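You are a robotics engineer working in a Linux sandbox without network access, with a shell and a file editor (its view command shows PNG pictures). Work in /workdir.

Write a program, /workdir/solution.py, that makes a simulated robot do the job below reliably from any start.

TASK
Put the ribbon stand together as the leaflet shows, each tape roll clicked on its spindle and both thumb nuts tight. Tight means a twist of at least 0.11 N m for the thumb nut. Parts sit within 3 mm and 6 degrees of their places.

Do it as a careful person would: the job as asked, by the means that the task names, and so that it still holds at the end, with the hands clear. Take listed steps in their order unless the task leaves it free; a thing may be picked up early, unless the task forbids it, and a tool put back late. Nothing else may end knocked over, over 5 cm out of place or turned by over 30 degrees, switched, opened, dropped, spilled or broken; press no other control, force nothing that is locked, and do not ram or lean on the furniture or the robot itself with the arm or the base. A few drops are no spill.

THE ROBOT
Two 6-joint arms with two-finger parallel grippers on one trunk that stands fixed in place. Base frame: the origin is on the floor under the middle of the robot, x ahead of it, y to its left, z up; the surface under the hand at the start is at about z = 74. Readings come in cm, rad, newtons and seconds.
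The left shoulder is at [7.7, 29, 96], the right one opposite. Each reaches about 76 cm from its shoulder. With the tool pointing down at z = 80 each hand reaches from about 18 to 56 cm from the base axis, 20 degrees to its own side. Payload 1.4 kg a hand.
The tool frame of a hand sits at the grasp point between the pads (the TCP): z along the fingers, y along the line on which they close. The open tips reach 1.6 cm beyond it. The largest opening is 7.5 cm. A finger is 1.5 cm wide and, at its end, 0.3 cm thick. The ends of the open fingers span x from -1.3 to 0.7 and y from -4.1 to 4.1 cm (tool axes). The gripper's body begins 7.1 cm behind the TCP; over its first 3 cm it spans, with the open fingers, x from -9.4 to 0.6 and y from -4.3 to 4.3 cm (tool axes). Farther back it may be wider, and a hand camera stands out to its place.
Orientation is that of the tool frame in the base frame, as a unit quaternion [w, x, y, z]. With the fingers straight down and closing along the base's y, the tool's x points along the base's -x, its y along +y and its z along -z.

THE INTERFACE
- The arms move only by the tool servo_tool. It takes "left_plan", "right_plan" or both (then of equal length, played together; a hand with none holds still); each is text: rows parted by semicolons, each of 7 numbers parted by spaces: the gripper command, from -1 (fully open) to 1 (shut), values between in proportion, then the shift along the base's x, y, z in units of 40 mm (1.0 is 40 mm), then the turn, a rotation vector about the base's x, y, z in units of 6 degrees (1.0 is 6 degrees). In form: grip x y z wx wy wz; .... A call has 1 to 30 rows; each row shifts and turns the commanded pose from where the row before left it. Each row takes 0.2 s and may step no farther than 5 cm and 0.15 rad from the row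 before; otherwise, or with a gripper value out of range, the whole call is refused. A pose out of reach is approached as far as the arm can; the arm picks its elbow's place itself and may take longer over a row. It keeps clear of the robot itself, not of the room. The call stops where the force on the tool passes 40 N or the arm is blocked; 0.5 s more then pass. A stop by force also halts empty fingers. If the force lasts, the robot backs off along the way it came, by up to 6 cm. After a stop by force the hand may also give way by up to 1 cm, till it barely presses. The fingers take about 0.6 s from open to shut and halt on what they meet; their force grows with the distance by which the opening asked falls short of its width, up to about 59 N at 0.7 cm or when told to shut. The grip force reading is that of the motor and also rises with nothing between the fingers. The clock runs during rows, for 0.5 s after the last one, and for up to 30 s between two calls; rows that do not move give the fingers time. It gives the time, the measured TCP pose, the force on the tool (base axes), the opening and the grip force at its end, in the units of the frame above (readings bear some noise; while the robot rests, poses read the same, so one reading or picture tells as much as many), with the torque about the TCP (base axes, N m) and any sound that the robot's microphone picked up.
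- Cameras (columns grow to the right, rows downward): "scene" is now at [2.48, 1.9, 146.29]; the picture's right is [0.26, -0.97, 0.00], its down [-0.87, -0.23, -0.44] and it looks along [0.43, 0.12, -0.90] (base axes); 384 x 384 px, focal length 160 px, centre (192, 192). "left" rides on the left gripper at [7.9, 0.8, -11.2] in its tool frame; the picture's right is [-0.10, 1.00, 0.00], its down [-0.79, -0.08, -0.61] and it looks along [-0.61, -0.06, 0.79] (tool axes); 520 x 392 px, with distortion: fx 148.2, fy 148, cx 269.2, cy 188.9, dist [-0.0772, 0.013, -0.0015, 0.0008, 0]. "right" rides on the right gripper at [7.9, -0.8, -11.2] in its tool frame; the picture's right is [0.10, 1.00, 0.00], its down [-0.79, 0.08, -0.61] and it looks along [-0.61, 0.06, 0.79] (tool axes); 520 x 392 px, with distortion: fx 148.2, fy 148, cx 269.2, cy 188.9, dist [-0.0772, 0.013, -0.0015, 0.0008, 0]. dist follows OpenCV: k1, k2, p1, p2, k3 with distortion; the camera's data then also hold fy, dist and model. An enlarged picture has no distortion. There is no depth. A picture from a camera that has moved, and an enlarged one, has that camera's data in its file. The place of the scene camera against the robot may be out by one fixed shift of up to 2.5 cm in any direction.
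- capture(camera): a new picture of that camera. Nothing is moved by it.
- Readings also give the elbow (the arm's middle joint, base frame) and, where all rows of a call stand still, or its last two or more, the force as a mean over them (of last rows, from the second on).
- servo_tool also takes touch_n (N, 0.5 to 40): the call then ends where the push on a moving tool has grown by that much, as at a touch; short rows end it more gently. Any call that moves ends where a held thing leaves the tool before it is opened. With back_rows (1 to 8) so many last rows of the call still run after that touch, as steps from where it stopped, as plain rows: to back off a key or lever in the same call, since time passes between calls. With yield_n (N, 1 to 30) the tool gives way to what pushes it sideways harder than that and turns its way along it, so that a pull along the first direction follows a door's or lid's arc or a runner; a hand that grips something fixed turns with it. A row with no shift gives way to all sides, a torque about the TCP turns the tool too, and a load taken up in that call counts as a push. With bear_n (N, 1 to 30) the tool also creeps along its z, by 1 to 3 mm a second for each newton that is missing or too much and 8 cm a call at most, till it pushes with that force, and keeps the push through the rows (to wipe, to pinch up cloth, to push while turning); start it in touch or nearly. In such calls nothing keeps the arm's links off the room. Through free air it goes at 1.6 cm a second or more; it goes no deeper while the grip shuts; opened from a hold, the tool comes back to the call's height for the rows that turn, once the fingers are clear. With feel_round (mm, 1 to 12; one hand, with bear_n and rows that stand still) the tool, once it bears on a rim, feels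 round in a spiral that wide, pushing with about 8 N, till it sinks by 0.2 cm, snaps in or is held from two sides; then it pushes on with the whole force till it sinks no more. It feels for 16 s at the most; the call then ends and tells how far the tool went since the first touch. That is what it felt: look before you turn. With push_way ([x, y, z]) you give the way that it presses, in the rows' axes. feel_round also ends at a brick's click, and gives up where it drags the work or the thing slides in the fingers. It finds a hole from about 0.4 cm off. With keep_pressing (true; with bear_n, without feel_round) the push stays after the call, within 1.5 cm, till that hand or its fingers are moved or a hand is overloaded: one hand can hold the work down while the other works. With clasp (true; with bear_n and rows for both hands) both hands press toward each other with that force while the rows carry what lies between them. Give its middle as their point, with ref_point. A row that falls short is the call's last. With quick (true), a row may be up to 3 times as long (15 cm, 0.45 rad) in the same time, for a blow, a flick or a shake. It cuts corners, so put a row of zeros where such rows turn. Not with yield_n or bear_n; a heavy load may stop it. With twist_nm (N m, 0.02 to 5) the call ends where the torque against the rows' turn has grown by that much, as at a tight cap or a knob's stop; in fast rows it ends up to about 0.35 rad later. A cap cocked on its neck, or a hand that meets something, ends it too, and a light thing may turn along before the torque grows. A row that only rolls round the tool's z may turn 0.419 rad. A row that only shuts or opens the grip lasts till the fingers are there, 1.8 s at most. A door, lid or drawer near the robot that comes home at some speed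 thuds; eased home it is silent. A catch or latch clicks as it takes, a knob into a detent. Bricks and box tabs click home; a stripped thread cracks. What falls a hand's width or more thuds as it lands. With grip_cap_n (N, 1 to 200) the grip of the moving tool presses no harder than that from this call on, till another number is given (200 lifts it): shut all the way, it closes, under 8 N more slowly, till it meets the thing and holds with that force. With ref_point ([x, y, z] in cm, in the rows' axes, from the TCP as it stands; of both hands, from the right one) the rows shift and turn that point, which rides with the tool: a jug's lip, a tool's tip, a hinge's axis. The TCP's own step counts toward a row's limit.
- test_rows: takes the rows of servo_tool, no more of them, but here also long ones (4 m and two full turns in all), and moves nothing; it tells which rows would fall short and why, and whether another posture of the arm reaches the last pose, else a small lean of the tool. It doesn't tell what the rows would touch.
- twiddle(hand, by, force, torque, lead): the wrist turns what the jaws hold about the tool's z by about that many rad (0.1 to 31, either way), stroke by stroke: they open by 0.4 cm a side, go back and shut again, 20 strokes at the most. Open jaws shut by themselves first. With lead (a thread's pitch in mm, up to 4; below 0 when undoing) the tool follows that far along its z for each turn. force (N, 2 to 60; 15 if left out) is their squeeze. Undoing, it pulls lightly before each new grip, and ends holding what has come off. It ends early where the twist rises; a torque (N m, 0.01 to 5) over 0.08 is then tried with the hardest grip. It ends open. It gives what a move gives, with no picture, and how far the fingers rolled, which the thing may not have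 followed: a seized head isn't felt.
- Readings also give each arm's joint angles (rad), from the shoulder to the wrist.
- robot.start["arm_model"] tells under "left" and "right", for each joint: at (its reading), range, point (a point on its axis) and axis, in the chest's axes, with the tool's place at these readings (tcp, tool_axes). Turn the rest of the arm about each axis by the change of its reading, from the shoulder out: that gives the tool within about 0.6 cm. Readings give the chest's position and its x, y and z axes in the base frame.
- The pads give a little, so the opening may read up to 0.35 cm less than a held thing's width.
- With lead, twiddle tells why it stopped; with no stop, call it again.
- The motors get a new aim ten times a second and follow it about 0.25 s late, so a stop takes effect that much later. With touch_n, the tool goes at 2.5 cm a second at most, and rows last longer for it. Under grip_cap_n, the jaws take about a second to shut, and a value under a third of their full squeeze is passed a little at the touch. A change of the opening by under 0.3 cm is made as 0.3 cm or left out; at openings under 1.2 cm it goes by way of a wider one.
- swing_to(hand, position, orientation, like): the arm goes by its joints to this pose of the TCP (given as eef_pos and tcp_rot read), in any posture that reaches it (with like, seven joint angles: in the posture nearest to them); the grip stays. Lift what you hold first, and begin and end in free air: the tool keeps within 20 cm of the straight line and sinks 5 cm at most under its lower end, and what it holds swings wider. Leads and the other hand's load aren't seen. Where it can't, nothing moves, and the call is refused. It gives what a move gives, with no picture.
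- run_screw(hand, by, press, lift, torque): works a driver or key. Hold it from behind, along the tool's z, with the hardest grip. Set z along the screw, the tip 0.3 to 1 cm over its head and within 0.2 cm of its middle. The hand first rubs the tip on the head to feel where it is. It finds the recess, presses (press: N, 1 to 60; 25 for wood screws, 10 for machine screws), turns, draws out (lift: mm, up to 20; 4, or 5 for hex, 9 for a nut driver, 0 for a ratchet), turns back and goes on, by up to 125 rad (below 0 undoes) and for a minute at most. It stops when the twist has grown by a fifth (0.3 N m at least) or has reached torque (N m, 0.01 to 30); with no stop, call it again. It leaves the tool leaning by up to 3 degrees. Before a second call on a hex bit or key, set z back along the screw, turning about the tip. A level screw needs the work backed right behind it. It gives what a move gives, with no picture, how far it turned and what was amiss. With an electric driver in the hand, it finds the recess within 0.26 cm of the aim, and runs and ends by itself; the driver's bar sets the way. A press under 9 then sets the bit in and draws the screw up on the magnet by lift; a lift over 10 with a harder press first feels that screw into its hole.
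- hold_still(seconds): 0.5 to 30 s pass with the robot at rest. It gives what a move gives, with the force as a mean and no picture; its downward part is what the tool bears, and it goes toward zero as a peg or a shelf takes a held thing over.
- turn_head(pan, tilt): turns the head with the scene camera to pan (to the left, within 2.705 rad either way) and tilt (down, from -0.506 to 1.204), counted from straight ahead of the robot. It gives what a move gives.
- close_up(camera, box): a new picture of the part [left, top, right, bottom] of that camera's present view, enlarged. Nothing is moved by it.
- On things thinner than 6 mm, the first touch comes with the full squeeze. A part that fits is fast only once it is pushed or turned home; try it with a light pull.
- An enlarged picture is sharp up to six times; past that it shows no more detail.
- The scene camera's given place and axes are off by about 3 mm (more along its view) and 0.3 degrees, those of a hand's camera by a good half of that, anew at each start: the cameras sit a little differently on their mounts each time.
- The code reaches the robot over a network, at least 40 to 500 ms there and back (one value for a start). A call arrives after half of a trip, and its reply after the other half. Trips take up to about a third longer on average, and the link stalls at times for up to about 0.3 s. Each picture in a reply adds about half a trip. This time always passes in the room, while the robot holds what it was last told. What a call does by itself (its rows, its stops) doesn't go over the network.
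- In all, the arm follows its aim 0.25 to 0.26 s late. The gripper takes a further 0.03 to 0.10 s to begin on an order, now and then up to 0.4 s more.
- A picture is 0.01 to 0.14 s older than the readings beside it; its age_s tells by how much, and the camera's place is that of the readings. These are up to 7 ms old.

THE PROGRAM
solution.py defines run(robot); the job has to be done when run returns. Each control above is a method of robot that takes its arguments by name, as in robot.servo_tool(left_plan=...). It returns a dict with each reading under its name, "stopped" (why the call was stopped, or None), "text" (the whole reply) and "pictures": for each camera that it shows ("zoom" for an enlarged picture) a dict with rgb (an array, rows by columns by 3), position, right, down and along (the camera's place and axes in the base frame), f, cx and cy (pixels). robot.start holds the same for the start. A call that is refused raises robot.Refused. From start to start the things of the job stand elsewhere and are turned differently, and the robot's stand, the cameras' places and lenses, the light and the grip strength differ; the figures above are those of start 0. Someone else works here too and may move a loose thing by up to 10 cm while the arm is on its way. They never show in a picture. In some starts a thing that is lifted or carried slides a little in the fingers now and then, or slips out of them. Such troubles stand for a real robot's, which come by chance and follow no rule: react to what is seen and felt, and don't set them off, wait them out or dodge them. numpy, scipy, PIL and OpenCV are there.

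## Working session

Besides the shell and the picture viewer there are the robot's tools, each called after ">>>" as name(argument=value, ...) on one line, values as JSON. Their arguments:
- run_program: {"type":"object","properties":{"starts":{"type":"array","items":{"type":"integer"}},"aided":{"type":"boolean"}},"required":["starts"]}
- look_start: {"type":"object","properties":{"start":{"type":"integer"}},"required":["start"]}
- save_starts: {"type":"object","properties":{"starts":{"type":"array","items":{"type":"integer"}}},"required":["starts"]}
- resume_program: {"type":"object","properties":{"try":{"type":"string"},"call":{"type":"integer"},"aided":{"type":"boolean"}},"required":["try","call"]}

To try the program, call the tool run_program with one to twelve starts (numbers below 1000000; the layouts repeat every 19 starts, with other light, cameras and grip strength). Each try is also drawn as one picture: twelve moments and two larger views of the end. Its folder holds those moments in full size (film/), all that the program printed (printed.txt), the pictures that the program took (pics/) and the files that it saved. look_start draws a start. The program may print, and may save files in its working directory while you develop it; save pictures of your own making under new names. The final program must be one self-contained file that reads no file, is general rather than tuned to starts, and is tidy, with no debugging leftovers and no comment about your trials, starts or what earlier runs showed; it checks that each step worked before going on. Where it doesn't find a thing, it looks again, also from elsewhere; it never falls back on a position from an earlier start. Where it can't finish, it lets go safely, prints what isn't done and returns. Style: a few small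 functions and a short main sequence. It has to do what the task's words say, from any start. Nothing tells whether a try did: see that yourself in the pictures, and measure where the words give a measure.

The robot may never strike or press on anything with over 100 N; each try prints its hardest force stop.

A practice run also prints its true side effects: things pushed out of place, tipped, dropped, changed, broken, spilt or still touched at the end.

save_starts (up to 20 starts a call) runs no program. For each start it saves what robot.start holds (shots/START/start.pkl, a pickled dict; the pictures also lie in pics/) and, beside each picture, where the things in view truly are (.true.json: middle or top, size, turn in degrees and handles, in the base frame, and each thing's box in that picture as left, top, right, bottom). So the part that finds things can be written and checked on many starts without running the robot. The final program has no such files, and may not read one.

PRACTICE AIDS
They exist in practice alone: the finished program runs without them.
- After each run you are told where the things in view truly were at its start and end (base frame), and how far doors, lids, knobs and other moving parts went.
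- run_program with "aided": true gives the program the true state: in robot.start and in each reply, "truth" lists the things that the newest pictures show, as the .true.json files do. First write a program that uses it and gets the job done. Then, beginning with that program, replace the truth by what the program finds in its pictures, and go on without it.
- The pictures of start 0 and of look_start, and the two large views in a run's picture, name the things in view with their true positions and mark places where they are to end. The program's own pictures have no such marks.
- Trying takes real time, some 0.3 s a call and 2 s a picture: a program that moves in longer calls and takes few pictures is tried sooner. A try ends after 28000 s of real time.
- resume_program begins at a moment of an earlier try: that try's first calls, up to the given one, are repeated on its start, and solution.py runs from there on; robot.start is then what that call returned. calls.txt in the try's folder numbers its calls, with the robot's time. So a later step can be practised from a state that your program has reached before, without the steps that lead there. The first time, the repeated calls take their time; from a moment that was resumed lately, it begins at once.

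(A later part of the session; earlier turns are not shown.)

View /workdir/tmp/a.png

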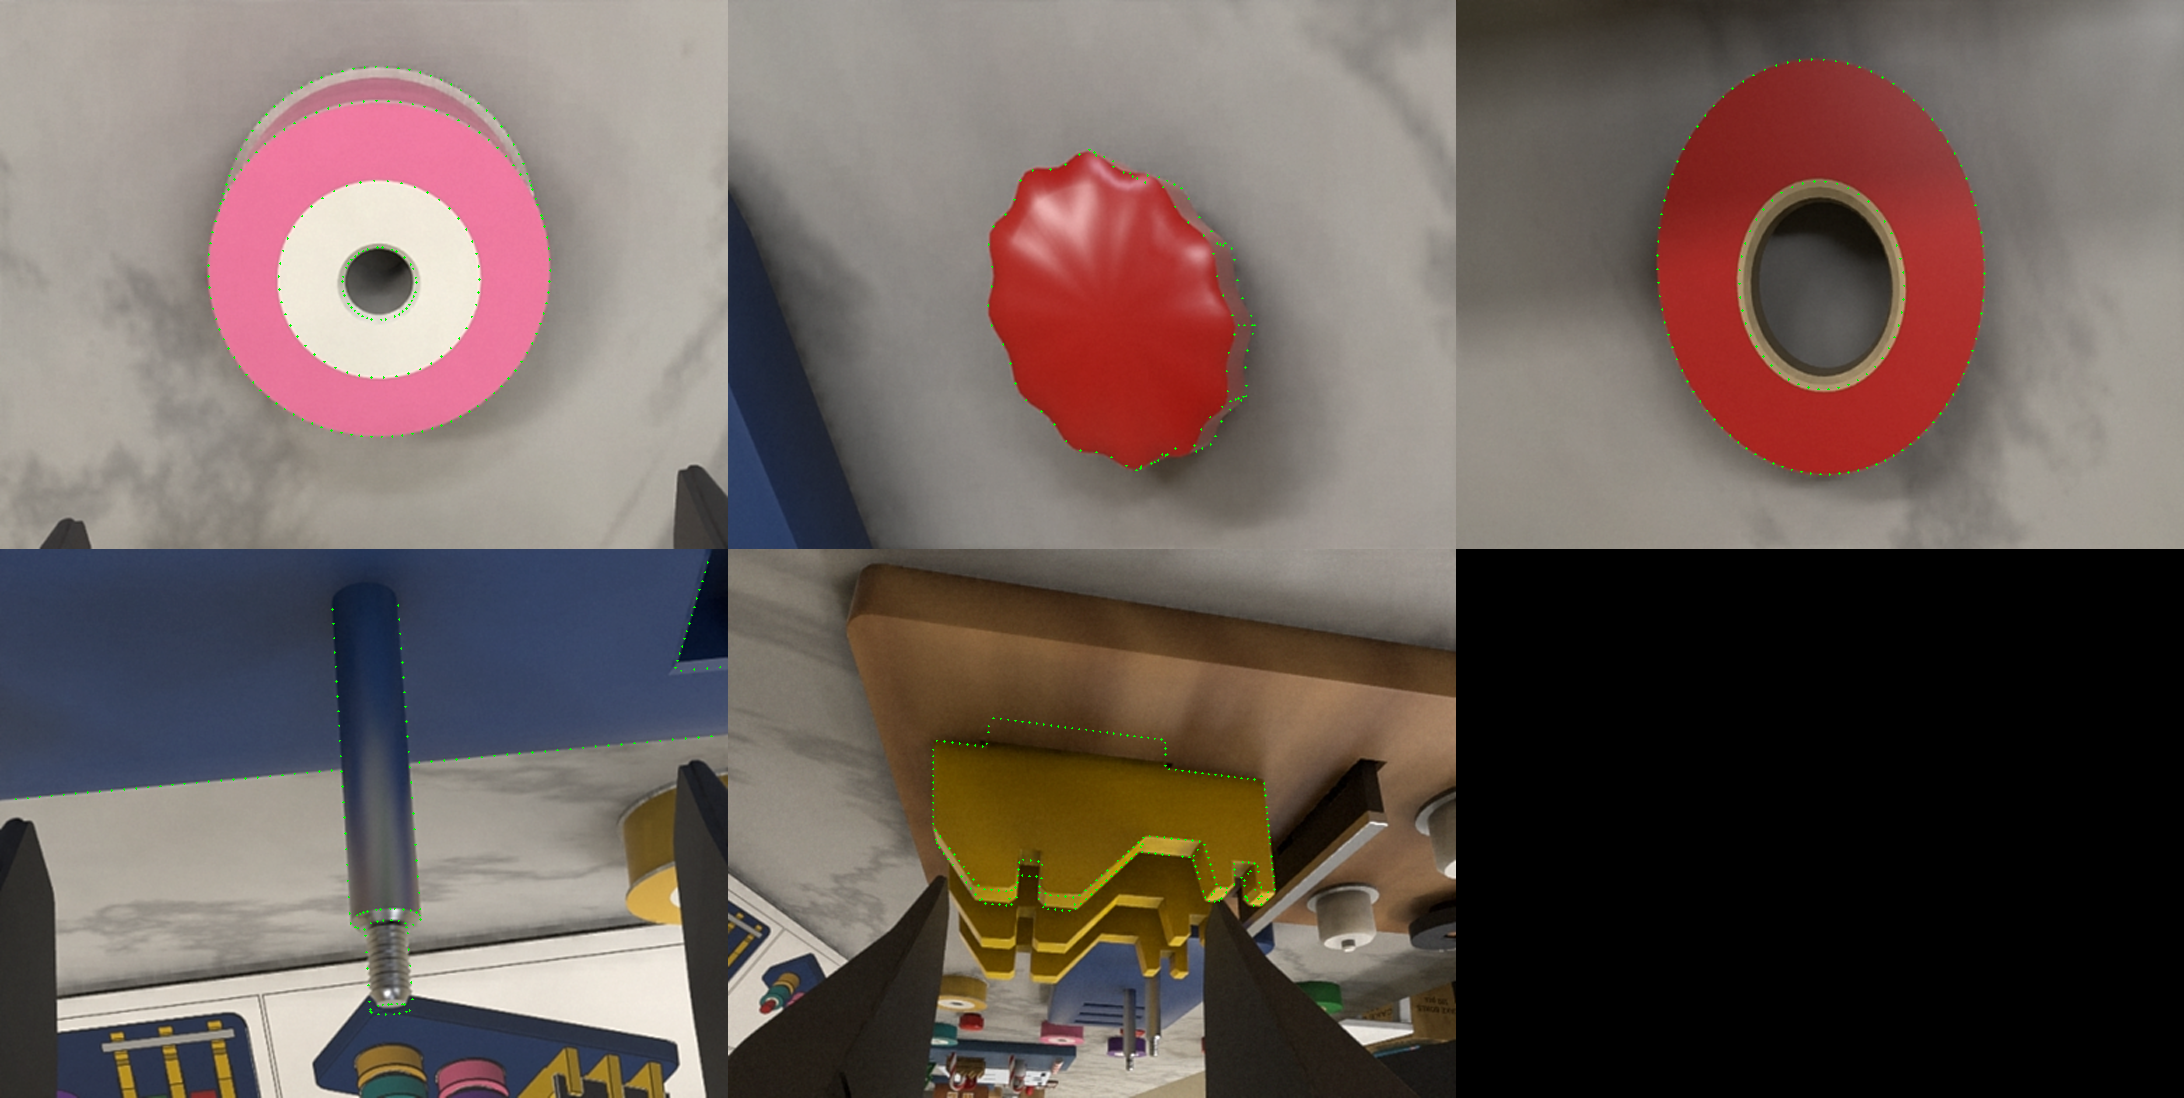

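```bash
cd /workdir; cat dev/build.sh; cat dev/src/1_geometry.py; cat dev/src/2_vision.py
```

```text
#!/bin/sh
cat /workdir/dev/src/*.py > /workdir/dev/main.py
"""Puts the ribbon stand together as its leaflet shows. Lengths are in cm, angles in degrees, poses are 4 x 4."""
import cv2
import numpy as np
from numpy.linalg import inv, norm
from scipy.optimize import least_squares
from scipy.spatial import cKDTree
from scipy.spatial.transform import Rotation

X, Y, Z = 0, 1, 2
TABLE = 74.0


class Failed(Exception):
    """A step did not work."""


# ---------------------------------------------------------------- poses

def shift(x=0.0, y=0.0, z=0.0):
    pose = np.zeros(np.broadcast(x, y, z).shape + (4, 4)) + np.eye(4)
    pose[..., 0, 3], pose[..., 1, 3], pose[..., 2, 3] = x, y, z
    return pose


def turn(axis, angle):
    pose, angle, i, j = shift(np.zeros(np.shape(angle))), np.radians(angle), (axis + 1) % 3, (axis + 2) % 3
    pose[..., i, i] = pose[..., j, j] = np.cos(angle)
    pose[..., j, i], pose[..., i, j] = np.sin(angle), -np.sin(angle)
    return pose


def screw(step):
    """The pose for a shift and a rotation vector."""
    pose = shift(*step[:3])
    pose[:3, :3] = Rotation.from_rotvec(step[3:], degrees=True).as_matrix()
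    return pose


def between(a, b):
    """The shift and the rotation vector that lead from pose a to pose b."""
    return np.r_[(b - a)[:3, 3], Rotation.from_matrix(b[:3, :3] @ a[:3, :3].T).as_rotvec(degrees=True)]


def moved(pose, points):
    return points @ np.swapaxes(pose[..., :3, :3], -1, -2) + pose[..., None, :3, 3]


def heading(pose):
    return np.degrees(np.arctan2(pose[..., 1, 0], pose[..., 0, 0]))


def pointing_down(pitch=0.0):
    """A tool whose fingers point down and, by the pitch, toward +x. Its camera is on the -x side."""
    return turn(Y, 180 - np.asarray(pitch))


# ---------------------------------------------------------------- shapes

class Prism:
    """A counterclockwise outline drawn out along z. With no height it is a mere line on an upward face."""

    def __init__(self, outline, low, high, frame=np.eye(4)):
        self.outline, self.low, self.high, self.frame = np.array(outline, float), low, high, frame
        corners = np.c_[self.outline, np.zeros(len(outline))]
        sides = np.roll(corners, -1, 0) - corners
        up = np.array([0, 0, 1.0])
        normals = np.cross(sides, up) / norm(sides, axis=1)[:, None]
        edges = []
        for corner, side, normal, before in zip(corners, sides, normals, np.roll(normals, 1, 0)):
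            lines = [(corner + high * up, side, up, normal if high > low else up)]
            if high > low:
                lines += [(corner + low * up, side, -up, normal), (corner + low * up, (high - low) * up, before, normal)]
            for start, way, one, other in lines:
                count = int(norm(way) / 0.25) + 1
                edges += [(start + way * (k + 0.5) / count, way / norm(way), one, other) for k in range(count)]
        self.edges = moved_edges(frame, np.array(edges))

    def hides(self, eye, points):
        """Which of the points this prism hides from the eye."""
        eye, points = moved(inv(self.frame), eye[None]), moved(inv(self.frame), points)
        rays = points - eye
        ends = np.clip(np.sort((np.array([self.low, self.high]) - eye[0, 2]) / (rays[:, 2:] + 1e-9)), 0, 1)
        corner = self.outline - eye[0, :2]
        side = np.roll(corner, -1, 0) - corner
        across = rays[:, :1] * side[:, 1] - rays[:, 1:2] * side[:, 0] + 1e-12
        on_ray = (corner[:, 0] * side[:, 1] - corner[:, 1] * side[:, 0]) / across
        on_side = (corner[:, 0] * rays[:, 1:2] - corner[:, 1] * rays[:, :1]) / across
        beyond = (on_side >= 0) & (on_side < 1) & (on_ray > ends[:, :1])
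        return (ends[:, 0] < ends[:, 1]) & ((beyond.sum(1) % 2 == 1) | (beyond & (on_ray < ends[:, 1:])).any(1))


def moved_edges(pose, edges):
    """An edge sample holds a point, the edge's direction and the normals of the two faces that meet there."""
    edges = edges @ pose[:3, :3].T
    edges[:, 0] += pose[:3, 3]
    return edges


def circle(radius, count=48):
    angles = np.linspace(0, 2 * np.pi, count, endpoint=False)
    return np.c_[np.cos(angles), np.sin(angles)] * np.reshape(radius, (-1, 1))


def rectangle(x, y):
    return np.array([(x, y), (-x, y), (-x, -y), (x, -y)])


def rounded(x, y, radius):
    arc = circle(radius, 24)
    return np.vstack([np.roll(arc, -6 * k, 0)[:7] + corner for k, corner in enumerate(rectangle(x - radius, y - radius))])


def rings(height, *radii, frame=np.eye(4)):
    return [Prism(circle(radius), height, height, frame) for radius in radii]


def spindle_shape(z):
    return [Prism(circle(r), z + low, z + high) for r, low, high in
            ((0.275, -0.5, 0), (1.6, 0, 0.25), (1.25, 0.25, 2.2), (0.275, 2.3, 2.8))]


UPRIGHT = turn(X, 90)
SLOTS, POSTS, ROW = (-11.2, -7.6, -4.0), (1.8, 9.3), 0.5
PLATE, POST_TOP, TRAY_TOP = 2.2, 8.6, 1.8
CHEEK = [(-3, -1.2), (3, -1.2), (3, 0), (4.7, 0), (4.3, 3.2), (2.7, 5.1), (1.85, 5.1), (1.65, 4.9), (1.65, 4.0), (0.95, 4.0),
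         (0.95, 4.9), (0.75, 5.1), (-0.15, 5.1), (-2.3, 2.7), (-4.2, 2.7), (-4.6, 4.3), (-5.0, 4.3), (-5.2, 4.1), (-5.2, 3.3),
         (-6.0, 3.3), (-6.0, 4.1), (-6.2, 4.3), (-6.5, 4.3), (-6.5, 0), (-3, 0)]
BAR_NOTCH = [(-0.78, 0), (-0.58, 0.2), (-0.58, 1.05), (0.58, 1.05), (0.58, 0.2), (0.78, 0)]
BAR = [(-4.9, 0), *((x + u, v) for x in (-3.6, 0, 3.6) for u, v in BAR_NOTCH), (4.9, 0), (4.9, 3), (-4.9, 3)]
ROLL = [Prism(circle(2.9), 0, 1.9), *rings(1.9, 1.47), *rings(0, 1.47, frame=turn(X, 180))]
SHAPES = {
    "base": [Prism(rounded(13.46, 6.46, 1.2), 0.2, PLATE),
             *(Prism(rectangle(0.67, 3.17) + (x, ROW), PLATE, PLATE) for x in SLOTS),
             *(Prism(circle(r) + (x, ROW), low, high) for x in POSTS for r, low, high in ((0.5, PLATE, 7.3), (0.3, 7.4, POST_TOP)))],
    "tray": [Prism(rounded(7, 15, 1.0), 0, TRAY_TOP)],
    "cheek": [Prism(CHEEK, -0.5, 0.5, UPRIGHT)],
    "bar": [Prism(BAR, -0.3, 0.3, UPRIGHT)],
    "spindle": spindle_shape(0),
    "roll": ROLL,
    "reel": ROLL + spindle_shape(-0.25),
    "spool": [Prism(circle(2.85), 0, 2.2), *rings(2.2, 1.68, 0.62)],
    "ring": [Prism(circle(2.0), 0, 0.8), *rings(0.8, 0.62), *rings(0, 0.62, frame=turn(X, 180))],
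    "nut": [Prism(circle(np.tile([1.5, 1.41, 1.37, 1.41], 12)), 0, 1.7)],
}


class Part:
    """A thing of the job. The parts that ride on it move with it."""

    def __init__(self, name, kind, pose=np.eye(4)):
        self.name, self.kind, self.pose, self.riders = name, kind, pose, []

    def move_to(self, pose):
        for rider in self.riders:
            rider.move_to(pose @ inv(self.pose) @ rider.pose)
        self.pose = pose

    def edges(self):
        """Its own and its riders' edge samples, in its own frame."""
        return np.vstack([prism.edges for prism in SHAPES[self.kind]] +
                         [moved_edges(inv(self.pose) @ rider.pose, rider.edges()) for rider in self.riders])

    def solids(self, pose):
        """Its own and its riders' solid prisms with their poses, if it stood at this pose."""
        return [(prism, pose) for prism in SHAPES[self.kind] if prism.high > prism.low] + \
               [solid for rider in self.riders for solid in rider.solids(pose @ inv(self.pose) @ rider.pose)]


# ---------------------------------------------------------------- measuring in pictures

def camera_pose(picture):
    pose = shift(*picture["position"])
    pose[:3, :3] = Rotation.from_matrix(np.c_[picture["right"], picture["down"], picture["along"]]).as_matrix()
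    return pose


def sample(image, pixels):
    u, v = np.moveaxis(np.float32(pixels - 0.5), -1, 0)
    return cv2.remap(image, u, v, cv2.INTER_LINEAR)


class View:
    """An undistorted picture, the pose of its camera, and the direction of the edges in it."""

    def __init__(self, picture, pose):
        self.rgb, self.pose = np.float32(picture["rgb"]), pose
        self.focal, self.centre = picture["f"], np.array([picture["cx"], picture["cy"]])
        tones = cv2.GaussianBlur(np.sqrt(self.rgb + 8), (0, 0), 1.0)
        tones += tones - tones.mean(2, keepdims=True)
        du, dv = cv2.Sobel(tones, -1, 1, 0), cv2.Sobel(tones, -1, 0, 1)
        uu, vv, uv = (du * du).sum(2), (dv * dv).sum(2), (du * dv).sum(2)
        self.grain = np.dstack([uu - vv, 2 * uv]) / (uu + vv + 6 * np.median(uu + vv) + 0.3)[..., None]

    def pixels(self, points, pose=np.eye(4)):
        local = moved(inv(self.pose) @ pose, points)
        return self.centre + self.focal * local[..., :2] / np.maximum(local[..., 2:], 0.1)

    def shows(self, pixels, border=4):
        return ((pixels > border) & (pixels < np.array(self.rgb.shape[1::-1]) - border)).all(-1)

    def visible(self, edges, pose, solids):
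        """An even choice of the edge samples that show in this picture if their part stands at this pose."""
        points, _, one, other = np.swapaxes(moved_edges(pose, edges), 0, 1)
        eye, pixels, bend = self.pose[:3, 3], self.pixels(points), (one * other).sum(1)
        front = [((eye - points) * normal).sum(1) > 0 for normal in (one, other)]
        keep = np.flatnonzero(self.shows(pixels) & ((front[0] ^ front[1]) | front[0] & ((bend < 0.8) | (bend > 0.9999))))
        keep = keep[np.unique(pixels[keep] // 5 @ (1, 1000), return_index=True)[1]]
        for prism, place in solids:
            lifted = points[keep] + 0.04 * (one + other)[keep]
            keep = keep[~prism.hides(inv(place)[:3] @ self.pose[:, 3], moved(inv(place), lifted))]
        return edges[keep]

    def traces(self, edges, poses):
        """Where the samples fall at the first pose, their normals, and their shifts toward the other poses."""
        pixels = self.pixels(edges[:, 0], poses)
        ways = self.pixels(edges[:, 0] + 0.01 * edges[:, 1], poses[0]) - pixels[0]
        return pixels[0], ways[:, ::-1] * (1, -1) / (norm(ways, axis=1)[:, None] + 1e-9), pixels[1:] - pixels[0]

    def agreement(self, pixels, normals, blur):
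        """How well edges with these normals agree with the picture at these pixels, from -1 to 1."""
        doubled = np.c_[normals[:, 0] ** 2 - normals[:, 1] ** 2, 2 * normals[:, 0] * normals[:, 1]]
        return np.einsum("sni,ni->sn", sample(cv2.GaussianBlur(self.grain, (0, 0), blur), pixels), np.float32(doubled))

    def nearest_edges(self, pixels, normals, reach):
        """How far along each normal the picture's edge lies, and how much to trust it."""
        steps = np.arange(-reach - 2, reach + 2.1, 0.5)
        lines = pixels + steps[:, None, None] * normals
        colours = sum(sample(self.rgb, lines + side * normals[:, ::-1] * (1, -1)) for side in (-1.5, 0, 1.5))
        slopes = norm(colours[3:] + colours[2:-1] - colours[1:-2] - colours[:-3], axis=2)
        steps, each = steps[1:-2] + 0.25, np.arange(len(pixels))
        peaks = (slopes[1:-1] >= slopes[2:]) & (slopes[1:-1] >= slopes[:-2])
        best = 1 + (peaks * slopes[1:-1] * np.exp(-(steps[1:-1, None] / reach) ** 2)).argmax(0)
        before, peak, after = (slopes[best + k, each] for k in (-1, 0, 1))
        offsets = steps[best] + np.clip(0.25 * (before - after) / np.minimum(before - 2 * peak + after, -1e-6), -0.5, 0.5)
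        trust = self.agreement((pixels + offsets[:, None] * normals)[None], normals, 0.7)[0]
        return offsets, np.clip(trust, 0, 1) * peaks[best - 1, each]


def doubt(pose, *sources):
    """The spread of a pose in its own frame. A source is a frame with the spreads along and about its axes."""
    total = np.eye(6) * 1e-6
    for frame, spreads in sources:
        local = inv(pose) @ frame
        steps = np.array([between(np.eye(4), local @ screw(step) @ inv(local)) for step in 0.01 * np.diag(spreads)]) / 0.01
        total += steps.T @ steps
    return np.linalg.cholesky(total)


def fit(views, part, pose, spread, others=()):
    """Lays the part's edges on those in the pictures. Gives its pose and the share of its edges that were found."""
    edges, random, guess = part.edges(), np.random.default_rng(0), np.zeros(6)

    def visible():
        here = pose @ screw(spread @ guess)
        shown = [(view, view.visible(edges, here, part.solids(here) + list(others))) for view in views]
        return [(view, some) for view, some in shown if len(some) >= 15]

    def traces(shown):
        poses = np.array([pose @ screw(spread @ (guess + step)) for step in 0.01 * np.eye(7, 6, -1)])
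        for view, some in shown:
            pixels, normals, shifts = view.traces(some, poses)
            yield view, pixels, normals, shifts / 0.01, (shifts * normals).sum(2).T / 0.01

    scale, shown = np.inf, visible()
    while shown and scale > 2.5:
        lines = list(traces([(view, some[::len(some) // 200 + 1]) for view, some in shown]))
        slopes = np.vstack([line[4] for line in lines])
        effect = slopes.T @ slopes / len(slopes)
        steps = random.normal(size=(1500, 6)) @ np.linalg.cholesky(1.5 * inv(np.eye(6) + effect / scale ** 2)).T
        steps[0], scale = 0, min(scale, np.sqrt(np.trace(effect))) * 0.42
        scores = sum(view.agreement(pixels + np.tensordot(steps, shifts, 1), normals, np.clip(scale / 2, 1, 12)).sum(1)
                     for view, pixels, normals, shifts, _ in lines)
        guess += steps[np.argmax(scores / (scores.std() + 1e-9) - 0.08 * ((guess + steps) ** 2).sum(1))]
    shown, found = visible(), 0.0
    for reach in (5, 4, 3, 2, 2) if shown else ():
        lines = [(slopes, *view.nearest_edges(pixels, normals, reach)) for view, pixels, normals, _, slopes in traces(shown)]
        slopes, offsets, trust = (np.concatenate(column) for column in zip(*lines))
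        step = np.zeros(6)
        for _ in range(4):
            misses = offsets - slopes @ step
            weighted = slopes.T * trust / (1 + (3 * misses / reach) ** 2) * min(4, 300 / len(trust))
            step = np.linalg.solve(weighted @ slopes + np.eye(6), weighted @ offsets - guess)
        guess += step
        found = np.mean((trust > 0.3) & (abs(misses) < 1.5))
    return pose @ screw(spread @ guess), found
```

```bash
cd /workdir; cat dev/ak.py; cat dev/pt.py; cat dev/vis.py; ls dev tmp runs
```

```text
"""analytic kinematics (dev)"""
import numpy as np
from scipy.spatial.transform import Rotation
inv=np.linalg.inv
def turn(axis, angle):
    angle=np.asarray(angle,float); M=np.zeros(angle.shape+(4,4))+np.eye(4); i,j=(axis+1)%3,(axis+2)%3
    M[...,i,i]=M[...,j,j]=np.cos(angle); M[...,j,i]=np.sin(angle); M[...,i,j]=-np.sin(angle); return M
def shift(x=0,y=0,z=0):
    M=np.eye(4); M[:3,3]=x,y,z; return M
LINKS=(((6,-30,96),2),((2,0,0),1),((0,0,26.4),1),((-6,0,24.5),1),((0,0,7.4),0),((0,0,0),1))
TOOL=shift(4.4,16.63,0)@turn(0,-np.pi/2)
LIM=np.array([[-2.58,-1.53,.035,-1.535,.035,-2.06],[3.0,2.06,3.05,1.535,3.1,2.06]])
def mirror(h,M):
    S=np.diag([1,-1 if h=='left' else 1,1,1.]); return S@M@S
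def fk(h,q):
    q=np.asarray(q); M=np.eye(4)
    for k,(p,a) in enumerate(LINKS): M=M@shift(*p)@turn(a,q[...,k])
    return mirror(h,M@TOOL)
def ik(h,M):
    M=shift(-6,30,-96)@mirror(h,M)@inv(TOOL)
    q1=np.arctan2(M[...,1,3],M[...,0,3]); M=turn(2,-q1)@M
    q5=np.arccos(np.clip(M[...,1,1],-1,1)); ph=np.arctan2(M[...,0,1],M[...,2,1])%(2*np.pi)
    q6=np.arctan2(M[...,1,0],-M[...,1,2])
    r=M[...,0,3]-2-7.4*np.sin(ph); z=M[...,2,3]-7.4*np.cos(ph); b=np.hypot(6,24.5)
    with np.errstate(invalid='ignore'): e=np.arccos((r*r+z*z-26.4**2-b*b)/(2*26.4*b))
    q2=np.arctan2(r,z)-np.arctan2(b*np.sin(e),26.4+b*np.cos(e)); q3=e+np.arctan2(6,24.5)
    return np.stack([q1,q2,q3,ph-q2-q3,q5,q6],-1)
def pose(r,h):
    M=shift(*r[h+'_eef_pos']); M[:3,:3]=Rotation.from_quat(np.roll(r[h+'_tcp_rot'],-1)).as_matrix(); return M
def joints(r,h): return np.delete(r[h+'_joint angles'],2)
def row(g,A,B): return ' '.join(f'{v:.5f}' for v in [g,*((B-A)[:3,3]/4),*(Rotation.from_matrix(B[:3,:3]@A[:3,:3].T).as_rotvec(degrees=True)/6)])
def down(p,yaw=0,pitch=0,roll=0): return shift(*p)@turn(2,np.radians(yaw))@turn(1,np.radians(180-pitch))@turn(0,np.radians(-roll))
"""physical tests with truth (dev)"""
from ak import *
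import pickle
np.set_printoptions(precision=2,suppress=True,linewidth=170)
OFF={'left':np.radians([0.4,-0.25,0.9,-1.7,0.32,-0.45]),'right':np.radians([0.15,1.38,-0.84,1.54,2.23,-1.87])}
class P:
    def __init__(s,robot):
        s.robot=robot; s.r=robot.start; s.f=open('out.txt','w'); s.g={h:(-1 if s.r[h+'_grip_width']>7 else 1) for h in OFF}; s.LOG=[]
    def log(s,*a): print(*a,file=s.f,flush=True)
    def q(s,h): return joints(s.r,h)
    def at(s,h): q=s.q(h); return fk(h,q+OFF[h])@inv(fk(h,q))@pose(s.r,h)
    def send(s,h,rows,**kw):
        s.r=s.robot.servo_tool(**{h+'_plan':';'.join(rows)},**kw)
        if s.r['stopped'] or kw or 'ound' in s.r['text']: s.log('   >>',s.short())
        return s.r
    def short(s):
        import re
        return {k:v for k,v in s.r.items() if k not in('text','pictures','truth') and not re.match('left|right|chest|head',k)}, [l for l in s.r['text'].split('\n') if not re.match(r'(left|right|chest|head|t:|truth)',l)]
    def go(s,h,G,n=None,hold=1,**kw):
        q0=s.q(h); q1=ik(h,G)-OFF[h]
        assert np.all((q1>LIM[0])&(q1<LIM[1]+.03)),(h,q1)
        A=pose(s.r,h); n=n or int(max(abs(q1-q0).max()/.07,np.linalg.norm((fk(h,q1)-A)[:3,3])/2.5))+1
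        Ms=[A,*fk(h,np.linspace(q0,q1,n+1)[1:])]
        rows=[row(s.g[h],a,b) for a,b in zip(Ms,Ms[1:])]+[row(s.g[h],A,A)]*hold
        for k in range(0,len(rows),30): s.send(h,rows[k:k+30],**kw)
    def by(s,h,d,n=1,w=(0,0,0),hold=0,**kw):
        E=(s.at(h)@inv(pose(s.r,h)))[:3,:3].T
        return s.send(h,[' '.join(f'{v:.5f}' for v in [s.g[h],*(E@d/4/n),*(E@w/6/n)])]*n+[f'{s.g[h]} 0 0 0 0 0 0']*hold,**kw)
    def fine(s,h,G,tol=.07):
        for _ in range(6):
            A=s.at(h); d=(G-A)[:3,3]; w=Rotation.from_matrix(G[:3,:3]@A[:3,:3].T).as_rotvec(degrees=True)
            if abs(d).max()<tol and abs(w).max()<.5: break
            s.by(h,d*.7,w=w*.7)
    def goto(s,h,G): s.go(h,G); s.fine(h,G)
    def lower(s,h,G,step=.5):
        for _ in range(16):
            A=s.at(h); d=(G-A)[:3,3]; w=Rotation.from_matrix(G[:3,:3]@A[:3,:3].T).as_rotvec(degrees=True)
            if d[2]>-.06: break
            s.by(h,np.r_[d[:2]*.7,max(d[2],-step)],w=w*.6)
    def grip(s,h,w,**kw):
        s.g[h]=1-2*w/7.5; s.by(h,np.zeros(3),**kw); s.log('grip',s.r[h+'_grip_width'],s.r[h+'_gripper_force'])
    def force(s,h):
        s.r=s.robot.hold_still(seconds=.5); return np.array(s.r.get(h+'_mean force',s.r[h+'_force']))
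    def truth(s,cam,name,near=None,box=None):
        r=s.robot.capture(camera=cam); s.LOG.append(dict(tag=name,cam=cam,pic=r['pictures'][cam]))
        T=[t for t in r['truth'] if name in t['name']]
        if near is not None: T.sort(key=lambda t:np.linalg.norm(np.subtract(t['centre'][:2],near[:2])))
        s.log('truth',name,[(t['centre'],t['yaw'],t['tilt']) for t in T[:1]]); return T[0] if T else None
    def zoom(s,cam,box,tag='z'):
        s.LOG.append(dict(tag=tag,cam=cam,pic=s.robot.close_up(camera=cam,box=box)['pictures']['zoom']))
    def save(s): pickle.dump(s.LOG,open('log.pkl','wb'))
    def pick(s,h,xyz,yaw,w,pitch=0,up=87):
        x,y,z=xyz; s.go(h,down([x,y,85],yaw,pitch)); s.grip(h,w); s.go(h,down([x,y,z+2.5],yaw,pitch)); s.lower(h,down([x,y,z],yaw,pitch),.8); s.grip(h,0); s.go(h,down([x,y,up],yaw,pitch))
    def put(s,h,name,xy,ztop,zend,yaw,w,pitch=0,rel=True):
        s.goto(h,down([*xy,ztop+2.5],yaw,pitch)); t=s.truth(h,name,xy); d=np.array(t['centre'])-s.at(h)[:3,3]
        s.lower(h,down(np.r_[xy,ztop+.6]-d,yaw,pitch),.5); t=s.truth(h,name,xy); d=np.array(t['centre'])-s.at(h)[:3,3]
        s.lower(h,down(np.r_[xy,ztop-.5]-d,yaw,pitch),.3); s.lower(h,down(np.r_[xy,zend+.1]-d,yaw,pitch),1); s.truth(h,name,xy)
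        if rel: s.grip(h,w); s.go(h,down([*xy,86],yaw,pitch)); s.truth(h,name,xy)
import cv2,numpy as np
def overlay(view,items,others=(),gain=1.3,sc=1,txt=''):
    im=cv2.resize(np.clip(view.rgb[...,::-1]*gain,0,255).astype(np.uint8),None,fx=sc,fy=sc,interpolation=cv2.INTER_CUBIC)
    for part,pose,col in items:
        e=view.visible(part.edges(),pose,part.solids(pose)+list(others))
        for u,v in view.pixels(e[:,0],pose)*sc-.5: cv2.circle(im,(int(round(u*4)),int(round(v*4))),3,col,-1,cv2.LINE_8,2)
    cv2.putText(im,txt,(3,14),0,.5,(0,255,255),1); return im
def montage(ims,cols,out='/workdir/tmp/a.png',sc=1):
    H=max(i.shape[0] for i in ims);W=max(i.shape[1] for i in ims)
    ims=[cv2.copyMakeBorder(i,0,H-i.shape[0],0,W-i.shape[1],cv2.BORDER_CONSTANT) for i in ims]
    while len(ims)%cols: ims.append(ims[0]*0)
    m=np.vstack([np.hstack(ims[k:k+cols]) for k in range(0,len(ims),cols)])
    cv2.imwrite(out,m if sc==1 else cv2.resize(m,None,fx=sc,fy=sc,interpolation=cv2.INTER_AREA))
dev:
__pycache__
ak.py
build.sh
dl.py
ef.py
kin.py
main.py
pt.py
src
vis.py

runs:
002_start1
003_start17
004_start17
005_start0
005_start1
005_start2
005_start3
005_start4
005_start5
005_start6
005_start7
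005_start8
005_start9
006_start1
006_start6
007_start6
008_start10
008_start1000
008_start11
008_start12
008_start13
008_start14
008_start15
008_start16
008_start17
008_start18
009_start6
010_start6
011_start6
012_start6
013_start6
014_start6
015_start6
016_start6
017_start6
018_start6
019_start6
020_start6
021_start6
022_start6
023_start6
024_start6
025_start6
026_start6
027_start6
028_start6

tmp:
a.png
all.png
b.png
col.py
g.py
logm.py
m1.py
m2.pkl
m2.py
m3.py
m4.py
m5.pkl
m5.py
m6.py
mont.py
plan.py
t1.py
```

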